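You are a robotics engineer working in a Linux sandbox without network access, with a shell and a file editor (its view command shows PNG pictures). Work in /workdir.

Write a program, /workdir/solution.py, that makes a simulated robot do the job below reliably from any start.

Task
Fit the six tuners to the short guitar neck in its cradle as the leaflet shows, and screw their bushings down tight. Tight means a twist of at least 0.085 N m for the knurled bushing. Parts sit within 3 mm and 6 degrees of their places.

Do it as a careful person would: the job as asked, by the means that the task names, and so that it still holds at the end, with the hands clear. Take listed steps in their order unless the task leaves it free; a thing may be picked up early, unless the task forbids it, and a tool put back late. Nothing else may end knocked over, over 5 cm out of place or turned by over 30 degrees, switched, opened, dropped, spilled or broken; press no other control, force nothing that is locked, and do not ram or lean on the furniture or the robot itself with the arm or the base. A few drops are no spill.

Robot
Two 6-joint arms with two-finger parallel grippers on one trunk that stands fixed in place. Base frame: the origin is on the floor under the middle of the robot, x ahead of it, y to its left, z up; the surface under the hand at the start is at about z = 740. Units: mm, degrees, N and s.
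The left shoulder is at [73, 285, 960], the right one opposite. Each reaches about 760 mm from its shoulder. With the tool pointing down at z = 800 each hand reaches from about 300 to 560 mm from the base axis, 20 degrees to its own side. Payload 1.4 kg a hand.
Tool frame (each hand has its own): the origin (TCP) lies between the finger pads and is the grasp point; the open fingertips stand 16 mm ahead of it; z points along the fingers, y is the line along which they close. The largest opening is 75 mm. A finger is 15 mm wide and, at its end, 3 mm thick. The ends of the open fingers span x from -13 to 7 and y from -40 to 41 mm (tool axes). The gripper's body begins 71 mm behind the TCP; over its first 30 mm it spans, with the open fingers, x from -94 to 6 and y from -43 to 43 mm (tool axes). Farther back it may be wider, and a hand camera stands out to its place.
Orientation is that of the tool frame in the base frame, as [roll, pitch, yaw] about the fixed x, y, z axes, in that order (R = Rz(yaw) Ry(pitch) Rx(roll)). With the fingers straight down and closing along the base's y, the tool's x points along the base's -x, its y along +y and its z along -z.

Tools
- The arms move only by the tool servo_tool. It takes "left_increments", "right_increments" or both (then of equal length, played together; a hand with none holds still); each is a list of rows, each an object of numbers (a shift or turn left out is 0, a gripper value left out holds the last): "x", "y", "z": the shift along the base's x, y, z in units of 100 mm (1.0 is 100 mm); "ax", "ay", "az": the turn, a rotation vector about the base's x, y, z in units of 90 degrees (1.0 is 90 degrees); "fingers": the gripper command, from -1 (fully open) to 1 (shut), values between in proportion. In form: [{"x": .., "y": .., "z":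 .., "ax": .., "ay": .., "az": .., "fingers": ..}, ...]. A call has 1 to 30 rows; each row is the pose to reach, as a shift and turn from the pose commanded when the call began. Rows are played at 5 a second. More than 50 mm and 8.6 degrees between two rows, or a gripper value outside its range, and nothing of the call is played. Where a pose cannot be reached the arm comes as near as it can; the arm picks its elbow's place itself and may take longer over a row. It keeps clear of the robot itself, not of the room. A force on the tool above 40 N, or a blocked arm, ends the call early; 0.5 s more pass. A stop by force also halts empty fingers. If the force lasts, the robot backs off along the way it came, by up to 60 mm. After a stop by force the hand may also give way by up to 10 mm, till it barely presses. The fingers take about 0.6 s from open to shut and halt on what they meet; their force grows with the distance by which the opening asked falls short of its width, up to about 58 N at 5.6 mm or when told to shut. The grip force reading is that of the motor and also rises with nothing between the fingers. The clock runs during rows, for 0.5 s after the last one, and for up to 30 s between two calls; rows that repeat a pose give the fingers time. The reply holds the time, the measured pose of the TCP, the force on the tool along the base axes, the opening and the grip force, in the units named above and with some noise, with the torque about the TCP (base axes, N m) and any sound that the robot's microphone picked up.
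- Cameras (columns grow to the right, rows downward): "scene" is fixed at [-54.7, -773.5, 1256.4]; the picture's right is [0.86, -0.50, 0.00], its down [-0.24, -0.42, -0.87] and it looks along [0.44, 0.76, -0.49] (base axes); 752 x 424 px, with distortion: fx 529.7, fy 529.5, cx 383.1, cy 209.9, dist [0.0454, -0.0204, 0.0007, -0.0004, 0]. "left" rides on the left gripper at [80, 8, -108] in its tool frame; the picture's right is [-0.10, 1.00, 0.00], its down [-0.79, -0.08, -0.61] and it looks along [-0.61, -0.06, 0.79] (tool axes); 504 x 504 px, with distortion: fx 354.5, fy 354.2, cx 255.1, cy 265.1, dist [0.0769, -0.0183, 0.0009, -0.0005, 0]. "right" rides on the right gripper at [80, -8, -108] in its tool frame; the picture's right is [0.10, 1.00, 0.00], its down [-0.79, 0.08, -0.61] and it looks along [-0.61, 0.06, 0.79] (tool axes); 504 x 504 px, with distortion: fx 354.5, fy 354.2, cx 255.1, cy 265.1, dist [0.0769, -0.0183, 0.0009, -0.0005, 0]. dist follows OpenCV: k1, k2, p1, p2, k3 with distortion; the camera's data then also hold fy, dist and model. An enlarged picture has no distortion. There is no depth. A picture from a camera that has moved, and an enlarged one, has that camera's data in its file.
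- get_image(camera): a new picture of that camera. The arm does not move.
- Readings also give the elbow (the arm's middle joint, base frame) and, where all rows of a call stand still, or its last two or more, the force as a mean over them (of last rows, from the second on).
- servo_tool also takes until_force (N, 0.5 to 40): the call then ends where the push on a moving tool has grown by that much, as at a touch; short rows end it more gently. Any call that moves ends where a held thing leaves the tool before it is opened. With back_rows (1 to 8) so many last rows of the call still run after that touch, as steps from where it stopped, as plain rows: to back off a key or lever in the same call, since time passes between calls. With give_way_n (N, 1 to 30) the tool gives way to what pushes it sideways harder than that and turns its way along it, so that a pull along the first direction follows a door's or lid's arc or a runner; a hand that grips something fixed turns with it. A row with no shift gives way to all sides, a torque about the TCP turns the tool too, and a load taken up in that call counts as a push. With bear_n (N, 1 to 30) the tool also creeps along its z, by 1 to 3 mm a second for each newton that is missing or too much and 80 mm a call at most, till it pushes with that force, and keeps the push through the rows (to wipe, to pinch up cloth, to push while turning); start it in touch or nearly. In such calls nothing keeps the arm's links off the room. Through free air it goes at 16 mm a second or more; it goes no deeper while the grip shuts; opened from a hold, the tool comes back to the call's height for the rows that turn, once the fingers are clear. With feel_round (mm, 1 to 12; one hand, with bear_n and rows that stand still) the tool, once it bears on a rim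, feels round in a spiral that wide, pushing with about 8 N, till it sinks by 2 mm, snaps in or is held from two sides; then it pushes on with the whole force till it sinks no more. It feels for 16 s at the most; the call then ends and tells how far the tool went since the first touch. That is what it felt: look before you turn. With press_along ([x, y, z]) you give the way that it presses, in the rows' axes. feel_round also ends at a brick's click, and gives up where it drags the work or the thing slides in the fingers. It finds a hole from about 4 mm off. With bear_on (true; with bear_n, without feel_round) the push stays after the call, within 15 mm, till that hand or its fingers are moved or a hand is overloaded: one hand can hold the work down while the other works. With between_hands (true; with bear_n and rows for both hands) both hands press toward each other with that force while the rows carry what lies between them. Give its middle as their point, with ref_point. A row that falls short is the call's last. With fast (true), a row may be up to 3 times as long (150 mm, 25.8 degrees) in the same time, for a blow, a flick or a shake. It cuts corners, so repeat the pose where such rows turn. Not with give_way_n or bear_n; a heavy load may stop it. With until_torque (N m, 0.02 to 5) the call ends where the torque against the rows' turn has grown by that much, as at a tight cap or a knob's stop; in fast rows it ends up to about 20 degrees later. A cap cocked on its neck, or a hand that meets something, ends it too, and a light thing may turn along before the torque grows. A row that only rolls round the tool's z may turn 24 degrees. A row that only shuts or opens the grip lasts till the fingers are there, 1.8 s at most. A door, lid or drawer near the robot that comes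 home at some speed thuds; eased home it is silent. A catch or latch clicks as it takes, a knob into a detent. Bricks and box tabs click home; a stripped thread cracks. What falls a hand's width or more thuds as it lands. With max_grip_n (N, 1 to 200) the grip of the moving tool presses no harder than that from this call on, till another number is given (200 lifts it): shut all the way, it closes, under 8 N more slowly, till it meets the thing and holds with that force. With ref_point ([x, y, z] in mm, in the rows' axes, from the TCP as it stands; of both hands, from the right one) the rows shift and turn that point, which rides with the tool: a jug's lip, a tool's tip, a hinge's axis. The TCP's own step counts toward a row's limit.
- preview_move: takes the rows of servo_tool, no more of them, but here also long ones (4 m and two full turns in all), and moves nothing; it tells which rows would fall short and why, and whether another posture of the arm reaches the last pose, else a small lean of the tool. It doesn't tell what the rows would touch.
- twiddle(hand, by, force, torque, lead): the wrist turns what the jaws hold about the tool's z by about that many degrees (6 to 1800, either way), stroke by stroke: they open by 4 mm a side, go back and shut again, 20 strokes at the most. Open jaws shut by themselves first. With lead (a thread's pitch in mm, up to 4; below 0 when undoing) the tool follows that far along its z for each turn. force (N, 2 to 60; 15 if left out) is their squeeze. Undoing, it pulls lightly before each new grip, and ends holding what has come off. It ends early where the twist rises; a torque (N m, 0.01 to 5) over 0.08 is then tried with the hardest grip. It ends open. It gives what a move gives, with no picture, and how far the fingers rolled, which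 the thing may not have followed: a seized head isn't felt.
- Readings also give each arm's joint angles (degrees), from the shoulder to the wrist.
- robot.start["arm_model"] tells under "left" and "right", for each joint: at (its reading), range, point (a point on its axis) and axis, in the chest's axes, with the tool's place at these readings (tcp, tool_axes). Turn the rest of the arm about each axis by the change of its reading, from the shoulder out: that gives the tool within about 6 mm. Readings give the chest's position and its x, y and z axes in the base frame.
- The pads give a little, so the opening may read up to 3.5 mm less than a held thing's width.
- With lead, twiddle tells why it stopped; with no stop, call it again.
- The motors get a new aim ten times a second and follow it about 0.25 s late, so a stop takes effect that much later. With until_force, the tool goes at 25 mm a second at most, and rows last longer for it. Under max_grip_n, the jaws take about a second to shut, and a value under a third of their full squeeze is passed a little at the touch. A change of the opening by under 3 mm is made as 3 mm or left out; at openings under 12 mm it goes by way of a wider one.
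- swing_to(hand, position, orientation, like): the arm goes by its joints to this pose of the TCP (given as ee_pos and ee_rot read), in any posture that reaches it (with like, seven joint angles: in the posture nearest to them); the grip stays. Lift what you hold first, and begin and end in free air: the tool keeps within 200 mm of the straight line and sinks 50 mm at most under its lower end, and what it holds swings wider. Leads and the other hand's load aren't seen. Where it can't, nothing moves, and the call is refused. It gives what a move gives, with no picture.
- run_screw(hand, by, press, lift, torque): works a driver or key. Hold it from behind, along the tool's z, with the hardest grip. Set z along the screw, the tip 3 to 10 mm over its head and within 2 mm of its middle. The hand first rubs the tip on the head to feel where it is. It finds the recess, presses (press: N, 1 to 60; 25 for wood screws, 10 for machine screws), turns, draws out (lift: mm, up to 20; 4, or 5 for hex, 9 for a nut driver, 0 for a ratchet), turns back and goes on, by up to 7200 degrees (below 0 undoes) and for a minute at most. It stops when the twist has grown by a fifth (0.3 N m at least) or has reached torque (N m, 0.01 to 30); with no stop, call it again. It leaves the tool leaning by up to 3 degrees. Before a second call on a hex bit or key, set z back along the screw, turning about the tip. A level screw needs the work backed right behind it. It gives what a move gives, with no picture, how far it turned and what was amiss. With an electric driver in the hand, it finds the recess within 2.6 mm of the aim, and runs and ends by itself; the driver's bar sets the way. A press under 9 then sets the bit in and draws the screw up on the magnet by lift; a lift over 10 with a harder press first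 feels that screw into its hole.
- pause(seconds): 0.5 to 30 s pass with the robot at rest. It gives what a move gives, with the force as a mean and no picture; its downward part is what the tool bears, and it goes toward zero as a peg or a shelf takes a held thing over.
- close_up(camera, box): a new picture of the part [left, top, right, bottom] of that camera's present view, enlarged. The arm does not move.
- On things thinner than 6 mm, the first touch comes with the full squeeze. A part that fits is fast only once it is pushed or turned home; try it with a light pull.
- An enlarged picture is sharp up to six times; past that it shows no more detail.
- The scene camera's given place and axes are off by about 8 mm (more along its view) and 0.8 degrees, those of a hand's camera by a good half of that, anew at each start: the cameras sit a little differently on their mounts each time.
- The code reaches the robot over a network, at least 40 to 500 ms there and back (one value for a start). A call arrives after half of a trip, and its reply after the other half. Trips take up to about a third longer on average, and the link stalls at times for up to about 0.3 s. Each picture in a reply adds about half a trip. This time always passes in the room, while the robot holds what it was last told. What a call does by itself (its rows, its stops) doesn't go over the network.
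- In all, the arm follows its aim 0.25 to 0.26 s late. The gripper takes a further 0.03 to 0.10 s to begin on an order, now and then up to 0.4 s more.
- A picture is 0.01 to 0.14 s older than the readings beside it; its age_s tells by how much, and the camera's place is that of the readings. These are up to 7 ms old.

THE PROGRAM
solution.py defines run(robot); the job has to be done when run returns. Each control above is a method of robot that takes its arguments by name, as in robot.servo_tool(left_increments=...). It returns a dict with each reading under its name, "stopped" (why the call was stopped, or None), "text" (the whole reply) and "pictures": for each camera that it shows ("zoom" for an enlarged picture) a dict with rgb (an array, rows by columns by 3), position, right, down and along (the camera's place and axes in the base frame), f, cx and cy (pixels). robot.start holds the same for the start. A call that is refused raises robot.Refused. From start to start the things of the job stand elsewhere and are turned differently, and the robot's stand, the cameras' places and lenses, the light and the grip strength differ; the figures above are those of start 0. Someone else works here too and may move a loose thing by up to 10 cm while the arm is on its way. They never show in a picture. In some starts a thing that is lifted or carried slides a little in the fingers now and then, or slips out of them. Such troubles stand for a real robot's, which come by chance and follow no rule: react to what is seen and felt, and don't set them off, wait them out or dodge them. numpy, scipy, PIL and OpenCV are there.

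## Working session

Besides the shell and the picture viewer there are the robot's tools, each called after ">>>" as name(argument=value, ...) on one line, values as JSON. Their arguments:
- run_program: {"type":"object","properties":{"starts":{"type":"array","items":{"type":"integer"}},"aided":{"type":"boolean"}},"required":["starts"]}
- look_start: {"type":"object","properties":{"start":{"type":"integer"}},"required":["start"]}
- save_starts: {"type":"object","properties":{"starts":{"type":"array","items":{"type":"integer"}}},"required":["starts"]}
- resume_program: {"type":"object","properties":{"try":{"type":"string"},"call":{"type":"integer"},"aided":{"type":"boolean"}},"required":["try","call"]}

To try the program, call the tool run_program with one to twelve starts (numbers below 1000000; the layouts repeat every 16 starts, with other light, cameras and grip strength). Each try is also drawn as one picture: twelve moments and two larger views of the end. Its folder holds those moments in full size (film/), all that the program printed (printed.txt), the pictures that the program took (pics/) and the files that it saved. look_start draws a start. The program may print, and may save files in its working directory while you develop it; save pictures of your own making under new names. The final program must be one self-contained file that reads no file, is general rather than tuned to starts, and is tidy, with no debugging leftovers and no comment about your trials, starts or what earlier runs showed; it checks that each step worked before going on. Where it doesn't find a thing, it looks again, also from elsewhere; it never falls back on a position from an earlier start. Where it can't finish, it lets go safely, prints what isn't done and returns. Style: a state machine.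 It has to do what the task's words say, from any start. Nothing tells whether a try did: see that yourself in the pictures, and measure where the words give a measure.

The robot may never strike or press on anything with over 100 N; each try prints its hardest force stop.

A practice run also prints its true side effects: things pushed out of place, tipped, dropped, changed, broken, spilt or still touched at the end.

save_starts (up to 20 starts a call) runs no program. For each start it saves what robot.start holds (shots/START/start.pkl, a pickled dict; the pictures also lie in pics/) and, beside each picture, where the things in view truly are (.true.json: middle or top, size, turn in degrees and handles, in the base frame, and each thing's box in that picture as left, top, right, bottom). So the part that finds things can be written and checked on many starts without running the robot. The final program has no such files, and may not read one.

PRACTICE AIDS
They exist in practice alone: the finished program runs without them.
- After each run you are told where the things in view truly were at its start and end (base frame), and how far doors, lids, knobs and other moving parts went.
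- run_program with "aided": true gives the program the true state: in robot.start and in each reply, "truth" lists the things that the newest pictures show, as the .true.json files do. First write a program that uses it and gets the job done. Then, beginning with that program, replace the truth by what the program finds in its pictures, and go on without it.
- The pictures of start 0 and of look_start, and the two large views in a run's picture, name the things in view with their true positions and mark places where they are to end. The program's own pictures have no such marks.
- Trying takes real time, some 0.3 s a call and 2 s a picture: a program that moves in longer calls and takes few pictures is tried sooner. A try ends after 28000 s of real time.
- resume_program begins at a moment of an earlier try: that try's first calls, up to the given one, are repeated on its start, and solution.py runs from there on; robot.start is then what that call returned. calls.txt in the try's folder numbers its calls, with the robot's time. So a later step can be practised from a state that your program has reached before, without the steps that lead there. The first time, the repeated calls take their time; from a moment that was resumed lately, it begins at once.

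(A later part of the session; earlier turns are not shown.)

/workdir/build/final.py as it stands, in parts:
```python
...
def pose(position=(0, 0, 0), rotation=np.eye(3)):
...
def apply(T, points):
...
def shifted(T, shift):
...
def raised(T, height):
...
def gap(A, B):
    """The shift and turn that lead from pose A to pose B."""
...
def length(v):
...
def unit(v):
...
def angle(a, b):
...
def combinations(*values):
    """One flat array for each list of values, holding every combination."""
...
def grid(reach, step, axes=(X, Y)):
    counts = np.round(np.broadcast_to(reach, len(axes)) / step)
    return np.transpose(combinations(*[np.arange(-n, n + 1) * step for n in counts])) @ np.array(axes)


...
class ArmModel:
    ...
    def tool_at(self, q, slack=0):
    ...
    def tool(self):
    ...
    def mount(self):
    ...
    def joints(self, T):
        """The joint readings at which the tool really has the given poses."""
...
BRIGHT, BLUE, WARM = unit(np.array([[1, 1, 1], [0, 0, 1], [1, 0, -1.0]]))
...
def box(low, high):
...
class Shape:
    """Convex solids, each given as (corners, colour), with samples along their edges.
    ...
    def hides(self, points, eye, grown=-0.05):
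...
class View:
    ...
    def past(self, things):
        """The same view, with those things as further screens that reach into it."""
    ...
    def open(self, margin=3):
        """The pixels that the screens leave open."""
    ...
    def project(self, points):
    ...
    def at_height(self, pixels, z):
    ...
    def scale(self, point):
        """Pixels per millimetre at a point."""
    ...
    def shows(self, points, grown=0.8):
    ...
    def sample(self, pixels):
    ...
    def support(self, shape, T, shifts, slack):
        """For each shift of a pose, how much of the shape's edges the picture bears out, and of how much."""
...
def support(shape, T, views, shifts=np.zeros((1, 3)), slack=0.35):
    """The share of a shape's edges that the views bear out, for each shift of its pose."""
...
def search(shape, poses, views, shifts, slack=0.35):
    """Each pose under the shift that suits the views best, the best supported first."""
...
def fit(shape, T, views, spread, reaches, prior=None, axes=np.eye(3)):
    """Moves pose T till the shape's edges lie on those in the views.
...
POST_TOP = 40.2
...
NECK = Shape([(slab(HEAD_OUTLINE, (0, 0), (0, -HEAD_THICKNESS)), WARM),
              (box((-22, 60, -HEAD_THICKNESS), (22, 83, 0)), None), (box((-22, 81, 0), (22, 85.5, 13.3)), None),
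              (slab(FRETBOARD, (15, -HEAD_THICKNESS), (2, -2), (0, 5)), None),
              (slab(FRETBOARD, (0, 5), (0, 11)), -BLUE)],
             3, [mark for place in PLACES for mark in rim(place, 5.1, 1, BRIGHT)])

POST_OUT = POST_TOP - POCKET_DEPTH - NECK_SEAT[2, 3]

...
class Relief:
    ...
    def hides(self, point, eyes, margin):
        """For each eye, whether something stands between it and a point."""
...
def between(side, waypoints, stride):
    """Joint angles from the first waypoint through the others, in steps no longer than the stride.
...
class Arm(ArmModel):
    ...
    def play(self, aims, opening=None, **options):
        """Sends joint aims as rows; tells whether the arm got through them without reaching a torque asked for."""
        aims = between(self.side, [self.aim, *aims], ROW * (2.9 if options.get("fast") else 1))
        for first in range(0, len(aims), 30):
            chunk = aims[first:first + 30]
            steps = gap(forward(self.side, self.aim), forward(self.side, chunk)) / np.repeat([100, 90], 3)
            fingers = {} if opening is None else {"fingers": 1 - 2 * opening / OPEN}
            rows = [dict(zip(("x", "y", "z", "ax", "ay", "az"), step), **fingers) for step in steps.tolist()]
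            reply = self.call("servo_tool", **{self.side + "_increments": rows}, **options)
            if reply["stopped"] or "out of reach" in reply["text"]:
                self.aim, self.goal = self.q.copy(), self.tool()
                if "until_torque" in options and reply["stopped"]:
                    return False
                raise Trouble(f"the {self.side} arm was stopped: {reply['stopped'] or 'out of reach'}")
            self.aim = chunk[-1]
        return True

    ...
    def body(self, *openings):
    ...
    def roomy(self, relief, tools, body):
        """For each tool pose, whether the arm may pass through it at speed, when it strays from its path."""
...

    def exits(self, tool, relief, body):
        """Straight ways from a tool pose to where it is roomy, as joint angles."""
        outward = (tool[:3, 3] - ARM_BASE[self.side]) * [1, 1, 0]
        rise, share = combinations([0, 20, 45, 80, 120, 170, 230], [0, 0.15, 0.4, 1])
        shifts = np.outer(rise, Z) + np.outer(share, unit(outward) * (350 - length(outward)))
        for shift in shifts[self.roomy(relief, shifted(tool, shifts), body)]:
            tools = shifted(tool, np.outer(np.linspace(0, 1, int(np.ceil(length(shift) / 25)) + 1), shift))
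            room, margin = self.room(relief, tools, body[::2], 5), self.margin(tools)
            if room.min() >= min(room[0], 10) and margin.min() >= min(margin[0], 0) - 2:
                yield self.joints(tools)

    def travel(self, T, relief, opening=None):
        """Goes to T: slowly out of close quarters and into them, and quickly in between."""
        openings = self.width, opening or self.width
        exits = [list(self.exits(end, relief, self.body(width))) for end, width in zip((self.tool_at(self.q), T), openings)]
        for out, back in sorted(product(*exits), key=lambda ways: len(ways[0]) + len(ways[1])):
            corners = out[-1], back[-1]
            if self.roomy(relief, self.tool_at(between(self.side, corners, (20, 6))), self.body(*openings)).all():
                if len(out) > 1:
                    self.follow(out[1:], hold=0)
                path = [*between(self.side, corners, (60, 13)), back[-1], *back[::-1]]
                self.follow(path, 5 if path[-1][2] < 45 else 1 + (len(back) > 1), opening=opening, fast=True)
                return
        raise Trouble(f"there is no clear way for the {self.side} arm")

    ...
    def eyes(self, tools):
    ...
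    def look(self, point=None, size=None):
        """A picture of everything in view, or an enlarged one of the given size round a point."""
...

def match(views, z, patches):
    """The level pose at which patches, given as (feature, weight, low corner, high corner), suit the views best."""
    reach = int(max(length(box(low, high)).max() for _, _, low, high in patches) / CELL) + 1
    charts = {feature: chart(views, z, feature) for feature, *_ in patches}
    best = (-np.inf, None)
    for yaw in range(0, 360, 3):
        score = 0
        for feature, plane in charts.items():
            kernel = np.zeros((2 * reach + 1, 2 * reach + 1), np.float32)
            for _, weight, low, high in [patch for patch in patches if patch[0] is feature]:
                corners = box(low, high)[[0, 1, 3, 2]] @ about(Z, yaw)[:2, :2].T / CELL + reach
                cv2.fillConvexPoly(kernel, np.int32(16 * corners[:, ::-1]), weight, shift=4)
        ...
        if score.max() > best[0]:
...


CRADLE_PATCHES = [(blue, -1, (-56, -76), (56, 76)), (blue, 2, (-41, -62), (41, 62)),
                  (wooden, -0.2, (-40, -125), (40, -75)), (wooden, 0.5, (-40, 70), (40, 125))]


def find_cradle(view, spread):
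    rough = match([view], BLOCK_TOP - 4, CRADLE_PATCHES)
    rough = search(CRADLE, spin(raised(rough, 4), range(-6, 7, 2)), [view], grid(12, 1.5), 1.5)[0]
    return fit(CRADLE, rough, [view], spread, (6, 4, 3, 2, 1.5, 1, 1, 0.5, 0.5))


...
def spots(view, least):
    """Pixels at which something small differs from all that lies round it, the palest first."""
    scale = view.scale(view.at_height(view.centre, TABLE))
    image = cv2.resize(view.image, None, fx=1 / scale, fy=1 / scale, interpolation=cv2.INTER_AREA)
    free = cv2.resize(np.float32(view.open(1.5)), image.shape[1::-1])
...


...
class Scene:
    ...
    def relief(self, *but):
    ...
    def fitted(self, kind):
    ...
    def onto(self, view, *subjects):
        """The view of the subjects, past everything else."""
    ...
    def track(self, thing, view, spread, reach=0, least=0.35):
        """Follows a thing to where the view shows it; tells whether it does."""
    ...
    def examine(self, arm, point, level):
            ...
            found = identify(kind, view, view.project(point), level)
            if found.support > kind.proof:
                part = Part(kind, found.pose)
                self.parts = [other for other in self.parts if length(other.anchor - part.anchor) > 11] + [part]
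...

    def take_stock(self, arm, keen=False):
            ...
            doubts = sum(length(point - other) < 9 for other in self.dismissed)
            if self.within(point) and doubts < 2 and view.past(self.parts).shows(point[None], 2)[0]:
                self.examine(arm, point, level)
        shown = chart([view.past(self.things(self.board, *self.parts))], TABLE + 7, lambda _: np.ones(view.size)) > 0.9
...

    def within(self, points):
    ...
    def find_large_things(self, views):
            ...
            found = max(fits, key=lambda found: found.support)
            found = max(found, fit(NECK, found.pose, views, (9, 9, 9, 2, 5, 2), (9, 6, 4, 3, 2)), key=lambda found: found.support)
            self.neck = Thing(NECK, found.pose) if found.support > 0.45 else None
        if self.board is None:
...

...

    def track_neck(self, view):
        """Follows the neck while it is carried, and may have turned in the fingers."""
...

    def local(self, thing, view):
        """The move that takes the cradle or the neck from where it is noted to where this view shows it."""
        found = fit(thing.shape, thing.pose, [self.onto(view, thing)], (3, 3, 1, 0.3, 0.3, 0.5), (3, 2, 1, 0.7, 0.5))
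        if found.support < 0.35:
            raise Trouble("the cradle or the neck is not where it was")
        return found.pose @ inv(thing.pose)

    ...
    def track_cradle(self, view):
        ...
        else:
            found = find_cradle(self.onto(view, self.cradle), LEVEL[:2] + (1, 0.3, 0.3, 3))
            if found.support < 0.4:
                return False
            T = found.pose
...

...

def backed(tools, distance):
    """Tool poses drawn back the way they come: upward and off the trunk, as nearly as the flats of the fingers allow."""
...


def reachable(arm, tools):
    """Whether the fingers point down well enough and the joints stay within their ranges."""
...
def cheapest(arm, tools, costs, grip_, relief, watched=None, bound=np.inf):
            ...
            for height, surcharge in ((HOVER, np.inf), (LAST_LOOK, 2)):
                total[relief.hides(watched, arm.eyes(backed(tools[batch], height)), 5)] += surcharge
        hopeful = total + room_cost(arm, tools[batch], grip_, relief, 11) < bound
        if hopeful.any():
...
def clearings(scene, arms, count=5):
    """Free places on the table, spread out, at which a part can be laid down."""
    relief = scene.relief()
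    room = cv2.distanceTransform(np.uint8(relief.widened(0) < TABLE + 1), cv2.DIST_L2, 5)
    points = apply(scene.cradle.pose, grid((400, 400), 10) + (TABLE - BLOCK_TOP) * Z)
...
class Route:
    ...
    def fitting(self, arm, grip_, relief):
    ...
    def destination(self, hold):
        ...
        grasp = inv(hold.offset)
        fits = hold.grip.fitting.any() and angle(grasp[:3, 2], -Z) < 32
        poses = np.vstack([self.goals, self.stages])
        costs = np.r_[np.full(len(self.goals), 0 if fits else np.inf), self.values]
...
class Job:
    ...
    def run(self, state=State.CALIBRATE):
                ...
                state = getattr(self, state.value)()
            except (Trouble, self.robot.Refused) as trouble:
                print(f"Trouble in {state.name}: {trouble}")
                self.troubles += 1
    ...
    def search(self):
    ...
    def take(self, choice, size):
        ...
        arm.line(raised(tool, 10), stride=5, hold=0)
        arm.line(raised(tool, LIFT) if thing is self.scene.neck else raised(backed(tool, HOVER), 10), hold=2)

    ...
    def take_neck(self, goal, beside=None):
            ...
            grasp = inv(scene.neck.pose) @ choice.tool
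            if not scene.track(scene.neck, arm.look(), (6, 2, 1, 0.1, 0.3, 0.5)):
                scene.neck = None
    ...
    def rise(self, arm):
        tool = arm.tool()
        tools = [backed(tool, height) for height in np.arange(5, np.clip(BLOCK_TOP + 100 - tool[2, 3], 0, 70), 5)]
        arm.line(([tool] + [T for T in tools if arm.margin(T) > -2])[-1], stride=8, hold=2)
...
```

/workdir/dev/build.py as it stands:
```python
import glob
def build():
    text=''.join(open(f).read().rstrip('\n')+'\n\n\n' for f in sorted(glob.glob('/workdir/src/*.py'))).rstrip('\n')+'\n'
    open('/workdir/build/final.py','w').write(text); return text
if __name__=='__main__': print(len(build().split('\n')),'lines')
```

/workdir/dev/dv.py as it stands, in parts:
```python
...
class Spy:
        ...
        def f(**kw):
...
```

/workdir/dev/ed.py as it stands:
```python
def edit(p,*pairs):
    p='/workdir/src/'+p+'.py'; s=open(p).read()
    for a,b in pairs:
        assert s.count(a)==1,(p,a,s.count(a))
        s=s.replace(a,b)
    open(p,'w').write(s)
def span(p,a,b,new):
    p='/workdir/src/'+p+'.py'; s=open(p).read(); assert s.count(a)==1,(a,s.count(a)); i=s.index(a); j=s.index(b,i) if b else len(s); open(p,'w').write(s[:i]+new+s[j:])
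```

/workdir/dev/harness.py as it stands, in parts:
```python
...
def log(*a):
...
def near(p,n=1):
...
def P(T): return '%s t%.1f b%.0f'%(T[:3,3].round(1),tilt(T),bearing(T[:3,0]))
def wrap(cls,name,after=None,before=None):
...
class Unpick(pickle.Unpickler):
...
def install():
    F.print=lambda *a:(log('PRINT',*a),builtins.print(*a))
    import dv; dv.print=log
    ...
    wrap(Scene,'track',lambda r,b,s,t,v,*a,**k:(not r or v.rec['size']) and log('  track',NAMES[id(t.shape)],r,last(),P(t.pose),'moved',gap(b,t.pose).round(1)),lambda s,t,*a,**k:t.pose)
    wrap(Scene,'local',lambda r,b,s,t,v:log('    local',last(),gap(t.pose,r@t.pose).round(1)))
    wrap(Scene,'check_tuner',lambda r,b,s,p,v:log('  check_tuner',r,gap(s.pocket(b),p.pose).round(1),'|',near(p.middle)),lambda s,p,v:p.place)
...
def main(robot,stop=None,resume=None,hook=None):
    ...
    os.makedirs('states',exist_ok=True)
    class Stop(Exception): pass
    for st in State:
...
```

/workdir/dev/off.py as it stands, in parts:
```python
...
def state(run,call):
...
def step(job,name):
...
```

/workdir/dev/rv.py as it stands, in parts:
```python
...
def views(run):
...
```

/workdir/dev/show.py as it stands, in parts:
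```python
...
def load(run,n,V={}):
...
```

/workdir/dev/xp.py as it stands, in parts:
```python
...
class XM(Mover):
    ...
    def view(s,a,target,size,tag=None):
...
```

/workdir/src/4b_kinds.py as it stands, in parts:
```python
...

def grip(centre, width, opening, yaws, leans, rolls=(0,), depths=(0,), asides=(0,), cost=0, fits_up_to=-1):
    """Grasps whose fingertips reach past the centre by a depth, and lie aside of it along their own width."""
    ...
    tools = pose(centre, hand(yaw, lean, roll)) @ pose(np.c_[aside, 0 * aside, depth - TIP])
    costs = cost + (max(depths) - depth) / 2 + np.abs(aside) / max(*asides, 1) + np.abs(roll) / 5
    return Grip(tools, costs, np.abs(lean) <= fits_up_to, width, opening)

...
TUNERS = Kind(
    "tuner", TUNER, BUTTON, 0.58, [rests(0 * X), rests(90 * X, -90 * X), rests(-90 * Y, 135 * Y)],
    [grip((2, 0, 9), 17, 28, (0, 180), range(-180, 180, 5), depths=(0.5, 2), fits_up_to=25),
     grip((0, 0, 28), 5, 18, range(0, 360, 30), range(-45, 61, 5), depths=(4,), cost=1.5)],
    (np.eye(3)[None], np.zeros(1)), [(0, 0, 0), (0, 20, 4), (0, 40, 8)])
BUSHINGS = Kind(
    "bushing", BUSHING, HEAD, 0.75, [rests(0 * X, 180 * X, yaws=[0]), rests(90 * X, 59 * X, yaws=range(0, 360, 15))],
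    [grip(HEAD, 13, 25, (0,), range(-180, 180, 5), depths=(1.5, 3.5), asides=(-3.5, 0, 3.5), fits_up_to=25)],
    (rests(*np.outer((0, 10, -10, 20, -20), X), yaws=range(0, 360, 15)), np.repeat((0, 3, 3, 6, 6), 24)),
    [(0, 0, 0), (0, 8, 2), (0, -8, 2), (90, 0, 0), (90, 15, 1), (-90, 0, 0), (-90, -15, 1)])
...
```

View /workdir/tmp/a.png

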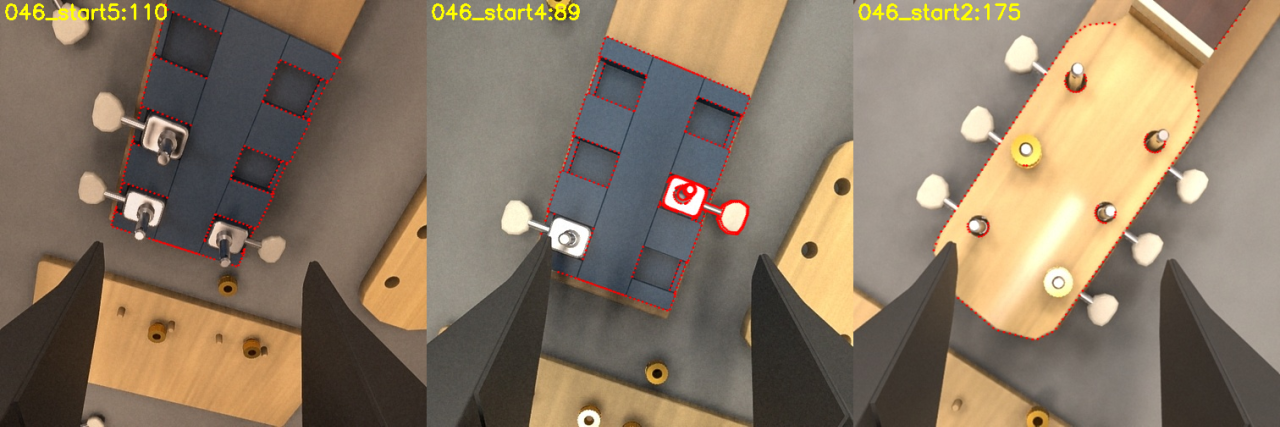

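```bash
cd /workdir/dev; python3 - <<'E'
from ed import *
# geometry
edit('1_geometry',('''    counts = np.round(np.broadcast_to(reach, len(axes)) / step)
    return np.transpose(combinations(*[np.arange(-n, n + 1) * step for n in counts])) @ np.array(axes)''',
'''    counts = np.round(np.broadcast_to(reach, len(axes)) / step)
    return np.transpose(combinations(*[np.arange(-n, n + 1) for n in counts])) * step @ np.array(axes)'''))
# finding
edit('6_finding',('def match(views, z, patches):','def match(views, z, patches, yaws=range(0, 360, 3)):'),("    for yaw in range(0, 360, 3):\n","    for yaw in yaws:\n"),
('''CRADLE_PATCHES = [(blue, -1, (-56, -76), (56, 76)), (blue, 2, (-41, -62), (41, 62)),
                  (wooden, -0.2, (-40, -125), (40, -75)), (wooden, 0.5, (-40, 70), (40, 125))]
''','''CRADLE_PATCHES = [(blue, -1, (-56, -76), (56, 76)), (blue, 2, (-41, -62), (41, 62))]
'''),
('''    rough = match([view], BLOCK_TOP - 4, CRADLE_PATCHES)
''','''    """Finds the cradle by its block; it reaches from there toward the robot's left."""
    rough = match([view], BLOCK_TOP - 4, CRADLE_PATCHES, range(-90, 90, 3))
'''),
("    scale = view.scale(view.at_height(view.centre, TABLE))\n","    scale = max(view.scale(view.at_height(view.centre, TABLE)), 0.7)\n"))
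edit('7_scene',('''            if found.support > kind.proof:
                part = Part''','''            if found.support > kind.proof and view.shows(apply(found.pose, kind.shape.corners)).mean() > 0.6:
                part = Part'''),
('''            if self.within(point) and doubts < 2 and view.past(self.parts).shows(point[None], 2)[0]:
''','''            plain = self.onto(view, self.cradle, self.neck).shows(point + grid(4, 4), 2).all()
            if plain and doubts < 2 and self.within(point) and length(point - view.eye) < 450:
'''),
('''        found = fit(thing.shape, thing.pose, [self.onto(view, thing)], (3, 3, 1, 0.3, 0.3, 0.5), (3, 2, 1, 0.7, 0.5))
        if found.support < 0.35:
''','''        views = [self.onto(view, thing)]
        starts = thing.pose, search(thing.shape, [thing.pose], views, grid(6, 1), 0.7)[0]
        found = max([fit(thing.shape, T, views, (3, 3, 1, 0.3, 0.3, 0.5), (2, 1, 0.7, 0.5), thing.pose) for T in starts],
                    key=lambda found: found.support)
        if found.support < 0.2:
'''),
('''            found = find_cradle(self.onto(view, self.cradle), LEVEL[:2] + (1, 0.3, 0.3, 3))
            if found.support < 0.4:
''','''            view, spread = self.onto(view, self.cradle), (10, 10, 1, 0.3, 0.3, 3)
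            fits = fit(CRADLE, self.cradle.pose, [view], spread, (3, 2, 1, 0.7, 0.5)), find_cradle(view, spread)
            found = max(fits, key=lambda found: found.support)
            if found.support < 0.33:
'''))
# kinds
edit('4b_kinds',('cost=0, fits_up_to=-1):','cost=0, fitting=()):'),
("np.abs(aside) / max(*asides, 1) + ","4 * np.abs(aside) / max(*asides, 1) + "),
("np.abs(lean) <= fits_up_to","np.isin(lean, fitting)"),
("depths=(0.5, 2), fits_up_to=25)","depths=(0.5, 2), fitting=range(-25, 26))"),
("asides=(-3.5, 0, 3.5), fits_up_to=25)","asides=(-3, 0, 3), fitting=range(-25, 11))"))
# motion
edit('5_motion',('''        aims = between(self.side, [self.aim, *aims], ROW * (2.9 if options.get("fast") else 1))
''','''        aims = np.clip(aims, JOINT_LOW - [0, 0, 5, 0, 0, 0] + 0.3, JOINT_HIGH - 0.3)
        aims = between(self.side, [self.aim, *aims], ROW * (2.9 if options.get("fast") else 1))
'''))
span('5_motion','    def exits(self','    def travel(self','''    def exits(self, tool, relief, body):
        """Ways from a tool pose to where it is roomy, as joint angles: straight, but for joints at their limits."""
        start, outward = self.joints(tool), (tool[:3, 3] - ARM_BASE[self.side]) * [1, 1, 0]
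        limits = np.minimum(JOINT_LOW + 2, start), np.maximum(JOINT_HIGH - 2, start)
        rise, share = combinations([0, 20, 45, 80, 120, 170, 230], [0, 0.15, 0.4, 1])
        for shift in np.outer(rise, Z) + np.outer(share, unit(outward) * (350 - length(outward))):
            steps = np.linspace(0, 1, int(np.ceil(length(shift) / 25)) + 1)
            way = np.clip(self.joints(shifted(tool, np.outer(steps, shift))), *limits)
            if self.roomy(relief, self.tool_at(way[-1:]), body)[0] and np.abs(np.diff(way, axis=0)).max(initial=0) < 15:
                room = self.room(relief, self.tool_at(way), body[::2], 5)
                if room.min() >= min(room[0], 10):
                    yield way

''')
# planning
span('8_planning','def backed(','def reachable','''def backed(tools, distance, slant=2):
    """Tool poses drawn back the way they come: up, along the fingers and off the trunk, between the fingers' flats."""
    off_trunk = np.multiply.outer(np.clip((215 - tools[..., 0, 3]) / 50, 0, 0.9), X)
    closing, way = tools[..., :3, 1], unit(Z - slant * tools[..., :3, 2])
    way = np.where(way[..., :1] < off_trunk[..., :1], way * [0, 1, 1] + np.maximum(off_trunk, way * X), way)
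    return shifted(tools, distance * unit(way - closing * (closing * way).sum(-1, keepdims=True)))


''')
edit('8_planning',("    way = np.where(way[..., :1] < off_trunk[..., :1], way * [0, 1, 1] + np.maximum(off_trunk, way * X), way)\n","    way = np.where(off_trunk > 0, np.maximum(way, off_trunk), way)\n"),
("        relief = scene.relief()\n        direct","        relief = scene.relief(*scene.fitted(TUNERS).values()) if kind is BUSHINGS else scene.relief()\n        direct"),
("                total[relief.hides(watched, arm.eyes(backed(tools[batch], height)), 5)] += surcharge\n",
"""                cameras = backed(tools[batch], height) @ arm.mount()
                askew = angle(watched - cameras[:, :3, 3], cameras[:, :3, 2]) > 30
                total[askew | relief.hides(watched, cameras[:, :3, 3], 5)] += surcharge
"""),
('''        fits = hold.grip.fitting.any() and angle(grasp[:3, 2], -Z) < 32
''','''        fits = angle(grasp[:3, 2], hold.grip.tools[hold.grip.fitting, :3, 2]).min(initial=90) < 7
'''))
edit('9_job',("raised(backed(tool, HOVER), 10), hold=2)","raised(backed(tool, HOVER, 0), 10), hold=2)"),
("tools = [backed(tool, height) for","tools = [backed(tool, height, 0) for"),
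('''            except (Trouble, self.robot.Refused) as trouble:
                print(f"Trouble in''','''            except (Trouble, self.robot.Refused) as trouble:
                print(f"Trouble in'''))
E
sed -n '/^def grip/,/^def rests/p' ../src/4b_kinds.py
```

```text
def grip(centre, width, opening, yaws, leans, rolls=(0,), depths=(0,), asides=(0,), cost=0, fitting=()):
    """Grasps whose fingertips reach past the centre by a depth, and lie aside of it along their own width."""
    yaw, lean, roll, depth, aside = combinations(yaws, leans, rolls, depths, asides)
    tools = pose(centre, hand(yaw, lean, roll)) @ pose(np.c_[aside, 0 * aside, depth - TIP])
    costs = cost + (max(depths) - depth) / 2 + 4 * np.abs(aside) / max(*asides, 1) + np.abs(roll) / 5
    return Grip(tools, costs, np.isin(lean, fitting), width, opening)


def rests(*tips, yaws=range(0, 360, 10)):
```

```bash
cd /workdir/dev; python3 - <<'E'
from ed import *
edit('8_planning',('''        fits = angle(grasp[:3, 2], hold.grip.tools[hold.grip.fitting, :3, 2]).min(initial=90) < 7
''','''        fits = angle(grasp[2, :3], hold.grip.tools[hold.grip.fitting, 2, :3]).min(initial=90) < 7
'''))
edit('7_scene',('''            found = max(found, fit(NECK, found.pose, views, (9, 9, 9, 2, 5, 2), (9, 6, 4, 3, 2)), key=lambda found: found.support)
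''','''            askew = fit(NECK, found.pose, views, (9, 9, 9, 2, 5, 2), (9, 6, 4, 3, 2))
            found = askew if askew.support > found.support + 0.12 else found
'''))
edit('9_job',('''            except (Trouble, self.robot.Refused) as trouble:
                print(f"Trouble in''','''            except Exception as trouble:
                print(f"Trouble in'''))
s=open('harness.py').read()
s=s.replace("class Stop(Exception): pass","class Stop(BaseException): pass")
s=s.replace("F.print=lambda *a:(log('PRINT',*a),builtins.print(*a))","""def say(*a):
        log('PRINT',*a); builtins.print(*a); e=sys.exc_info()[1]
        if e is not None and not isinstance(e,Trouble): log(traceback.format_exc())
    F.print=say""")
open('harness.py','w').write(s)
E
python3 build.py; python3 - <<'E'
from off import *
for run,call in (('046_start13',246),('046_start6',262),('046_start4',284),('046_start4',275),('046_start2',414)):
    j,n=state(run,call); n='INSPECT' if n=='RECOVER' else n; t=time.time(); step(j,n); a=j.right; T=a.tool(); print(run,call,P(T),T[:3,2],a.q,'look',(T@a.mount())[:3,2],round(time.time()-t,1),np.vstack(j.robot.rows)[:,3].max())
E
python3 - <<'E'
from show import *
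v=load('046_start3',146); print([(f[0],round(f[2],2)) for f in v.d['fits']])
E
tail -22 ../runs/046_start3/log.txt | head -8 | cut -c1-200; python3 m.py 046_start3:144 046_start3:145 046_start3:146
```

```text
2108 lines
046_start13 246 [ 678.  -304.5  810.4] t124.7 b-174 [ 0.82  0.09 -0.57] [-1.81 56.59 75.87 -4.57 -7.29 -8.34] look [0.98 0.17 0.05] 12.1 45.723350813280604
046_start6 262 [ 577.7 -146.3  800.8] t128.3 b-92 [ 0.04  0.78 -0.62] [  5.22  65.36  51.38  53.91 -51.85 -75.73] look [-0.02  1.   -0.01] 10.8 73.40090077732636
046_start4 284 [313.3   3.8 877.8] t179.0 b-89 [ 0.    0.02 -1.  ] [ 51.43  40.45  72.91  71.34  -1.47 -38.59] look [-0.07  0.62 -0.78] 0.7 87.28205969429152
046_start4 275 [ 216.4 -181.3  821.1] t139.8 b-123 [-0.35 -0.54 -0.76] [ 42.91  45.65 100.45  79.62   8.61 -10.53] look [-0.08 -0.01 -1.  ] 5.1 86.41000000000004
046_start2 414 [ 478.5 -289.6  807.9] t179.2 b165 [-0.01  0.01 -1.  ] [-0.19 53.6  65.73 63.94 -0.92 11.2 ] look [ 0.6  -0.09 -0.8 ] 1.8 75.4594119089935
[('NECK', np.float64(0.31))]
Traceback (most recent call last):
  File "/workdir/dev/harness.py", line 71, in main
    try: job.run(state)
         ~~~~~~~^^^^^^^
  File "/workdir/build/final.py", line 1594, in run
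    state = getattr(self, state.value)()
  File "/workdir/dev/harness.py", line 16, in g
    r=f(*a,**k)
```

View /workdir/tmp/a.png

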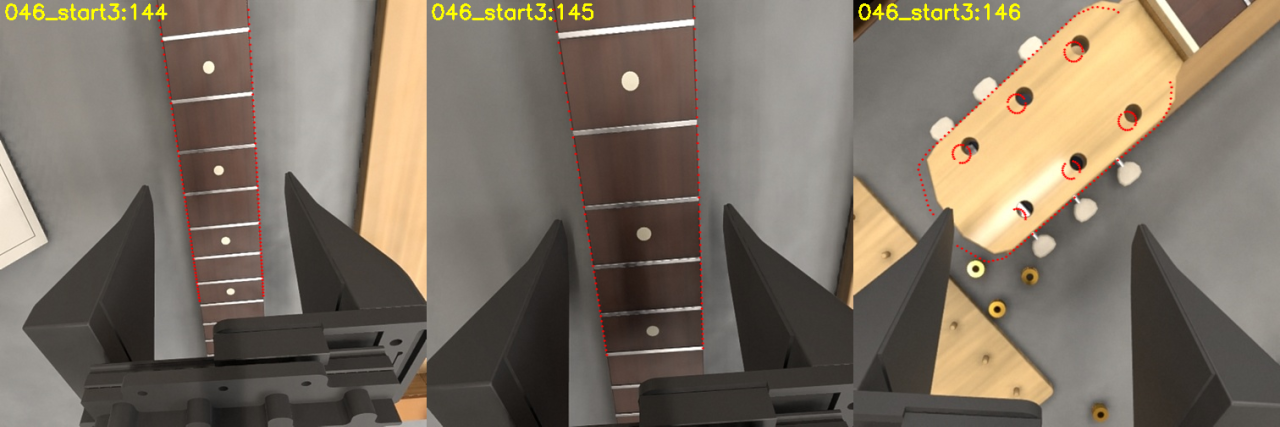

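```bash
cd /workdir/dev; cat > t4.py <<'E'
from show import *
from scipy.signal import find_peaks
for run in ('046_start3','046_start2','046_start7','041_start0'):
    V=pickle.load(open('/workdir/runs/%s/views.pkl'%run,'rb'))
    for n,d in enumerate(V):
        fs=[f for f in d['fits'] if f[0]=='NECK']
        if d['side']=='left' and len(fs)==1 and 60<d['width']<70 and d['size'] is None:
            v=load(run,n); t=[t for t in d['truth'] if 'guitar neck' in t['name']][0]; T=fs[0][1]
            dy=apply(inv(T),np.array(t['centre'],float))[1]-217
            y=np.arange(90,520,.1); pts=apply(T,np.c_[0*y+11,y+dy,0*y+11.8]); b=v.sample(v.project(pts)[None])[0].mean(1); ok=v.shows(pts)
            pk,pr=find_peaks(b*ok,prominence=2.5,width=1); print(run,n,'dy %.1f'%dy,((pr['left_ips']+pr['right_ips'])/20+90).round(1),(pr['widths']/10).round(1)[:4])
E
python3 t4.py
```

```text
046_start3 144 dy 4.3 [183.  184.5 240.  265.4 289.4 312. ] [85.   1.8  2.   2. ]
046_start2 132 dy -1.6 [231.8 153.4 183.5 212.1 238.9 264.3 288.2 310.7 332. ] [226.5   1.7   1.8   1.7]
046_start7 128 dy -0.5 [252.3 185.1 212.3 237.9 262.  284.7 305.9 326.  344.7] [202.9   1.9   1.8   2. ]
041_start0 1 dy -3.1 [126.1 157.6 187.4 215.4 241.8 266.6 289.9] [3.9 3.  2.8 2.6]
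```

```bash
cd /workdir/dev; sed -i 's/T=fs\[0\]\[1\]$/T=flat_on(fs[0][1],753.1)/' t4.py; sed -i "s/dy=apply(inv(T),np.array(t\['centre'\],float))\[1\]-217/dy=apply(inv(T),np.array(t['centre'],float))[1]-217.2/" t4.py; python3 t4.py; python3 -c "
import numpy as np
for L,y0 in((600,86),(600,88),(580,88)): print((y0+L*(1-2**(-np.arange(1,22)/12))).round(1))"
```

```text
046_start3 144 dy 4.1 [183.2 184.8 240.4 265.8 289.8 312.5] [85.1  1.8  2.   2. ]
046_start2 132 dy -1.8 [231.7 153.6 183.7 212.2 238.9 264.2 288.  310.4 331.6] [225.8   1.7   1.8   1.7]
046_start7 128 dy -0.6 [256.4 185.4 213.5 240.2 265.4 289.2 311.7 333.1 353. ] [212.7   1.9   1.8   2.1]
041_start0 1 dy -3.3 [125.4 156.5 186.1 214.  240.6 265.6 289.3] [3.8 3.  2.8 2.6]
[119.7 151.5 181.5 209.8 236.5 261.7 285.5 308.  329.2 349.3 368.2 386.
 402.8 418.7 433.7 447.9 461.3 473.9 485.8 497.  507.6]
[121.7 153.5 183.5 211.8 238.5 263.7 287.5 310.  331.2 351.3 370.2 388.
 404.8 420.7 435.7 449.9 463.3 475.9 487.8 499.  509.6]
[120.6 151.3 180.3 207.7 233.5 257.9 280.9 302.6 323.1 342.5 360.8 378.
 394.3 409.6 424.1 437.8 450.7 462.9 474.4 485.3 495.6]
```

```bash
cd /workdir/dev; python3 - <<'E'
from ed import *
edit('4_models',('''POST_OUT = POST_TOP''','''FRETS = Shape([(box((-18, y - 1, 11), (18, y + 1, 12)), BRIGHT) for y in 689.3 - 600 / 2 ** (np.arange(1, 21) / 12)], 4)
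POST_OUT = POST_TOP'''))
edit('7_scene',('''    def track_neck(self, view):''','''    def track_fretboard(self, view):
        """Follows the lying neck from over its middle: across by its sides, lengthwise by its frets."""
        if not self.track(self.neck, view, (6, 2, 1, 0.1, 0.3, 0.5)):
            return False
        along = [self.neck.pose[:3, 1]]
        self.neck.pose = search(FRETS, shifted(self.neck.pose, grid(112, 8, along)), [view], grid(4, 0.5, along), 0.6)[0]
        return True

    def track_neck(self, view):'''))
edit('9_job',("if not scene.track(scene.neck, arm.look(), (6, 2, 1, 0.1, 0.3, 0.5)):","if not scene.track_fretboard(arm.look()):"))
s=open('harness.py').read()
s=s.replace("    wrap(Scene,'local'","    wrap(Scene,'track_fretboard',lambda r,b,s,v:log('  fretboard',r,last(),P(s.neck.pose),'moved',gap(b,s.neck.pose).round(1),'|',near(s.neck.middle if 0 else apply(s.neck.pose,[0,217,0]))),lambda s,v:s.neck.pose)\n    wrap(Scene,'local'")
open('harness.py','w').write(s)
E
python3 build.py; python3 - <<'E'
from show import *
for run,n in (('046_start3',144),('046_start2',132),('046_start7',128),('041_start0',1)):
    v=load(run,n); T=[f for f in v.d['fits'] if f[0]=='NECK'][0][1]; along=[T[:3,1]]; t=time.time()
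    sc=np.array([support(FRETS,S,[v],grid(4,.5,along),.6).max() for S in shifted(T,grid(112,8,along))])
    print(run,sc.round(1),gap(T,search(FRETS, shifted(T, grid(112, 8, along)), [v], grid(4, 0.5, along), 0.6)[0])[:3],round(time.time()-t,1))
E
cd ..;  python3 dev/go.py '=s.name=="FINISH" or j.troubles>5 or s.name=="SCREW" and any(p.tight for p in j.scene.parts)'
```

```text
2117 lines
046_start3 [0.2 0.2 0.1 0.2 0.2 0.2 0.1 0.1 0.1 0.1 0.  0.1 0.1 0.  0.6 0.4 0.  0.1 0.2 0.  0.1 0.1 0.1 0.2 0.2 0.2 0.2 0.2 0.2] [0.06 4.   0.  ] 0.4
046_start2 [0.1 0.1 0.1 0.1 0.2 0.2 0.1 0.1 0.1 0.1 0.1 0.1 0.  0.1 0.4 0.  0.2 0.2 0.  0.1 0.1 0.2 0.1 0.1 0.2 0.1 0.2 0.2 0.3] [-0.   -2.5   0.01] 0.4
046_start7 [0.1 0.2 0.2 0.1 0.1 0.  0.1 0.1 0.2 0.1 0.8 0.5 0.1 0.2 0.1 0.1 0.1 0.  0.2 0.1 0.2 0.1 0.2 0.1 0.3 0.1 0.2 0.2 0.1] [ -1.02 -27.98  -0.57] 0.4
041_start0 [0.2 0.1 0.2 0.1 0.  0.1 0.1 0.1 0.1 0.1 0.1 0.5 0.  0.  0.6 0.1 0.1 0.3 0.2 0.1 0.1 0.2 0.3 0.2 0.3 0.3 0.1 0.2 0.5] [ 0.01 -0.5  -0.01] 0.4
```

```bash
cd /workdir; ls src dev; wc -l src/*
```

```text
dev:
__pycache__
build.py
collect0.py
collect1.py
collect2.py
data.py
dv.py
e1.py
e2.py
e3.py
e4.py
e5.py
e6.py
ed.py
edge.py
go.py
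harness.py
kin.py
layouts.py
m.py
mont.py
mot.py
off.py
plot.py
rect.py
rect2.py
rv.py
sf.py
sfit.py
sfm1.py
sfm2.py
sfm3.py
shapes.py
show.py
t1.py
t2.py
t3.py
t4.py
t5.py
t6.py
t7.py
u1.py
u2.py
u3.py
u4.py
u5.py
v1.py
v2.py
v3.py
v4.py
v5.py
v6.py
vis.py
w1.py
w2.py
w3.py
w4.py
w5.py
w6.py
w7.py
w8.py
x1.py
x2.py
x3.py
x4.py
x5.py
x6.py
xlib.py
xp.py

src:
1_geometry.py
2_arm.py
3_vision.py
4_models.py
4b_kinds.py
5_motion.py
6_finding.py
7_scene.py
8_planning.py
9_job.py
   117 src/1_geometry.py
   123 src/2_arm.py
   251 src/3_vision.py
   173 src/4_models.py
    33 src/4b_kinds.py
   254 src/5_motion.py
   146 src/6_finding.py
   275 src/7_scene.py
   188 src/8_planning.py
   546 src/9_job.py
  2106 total
```

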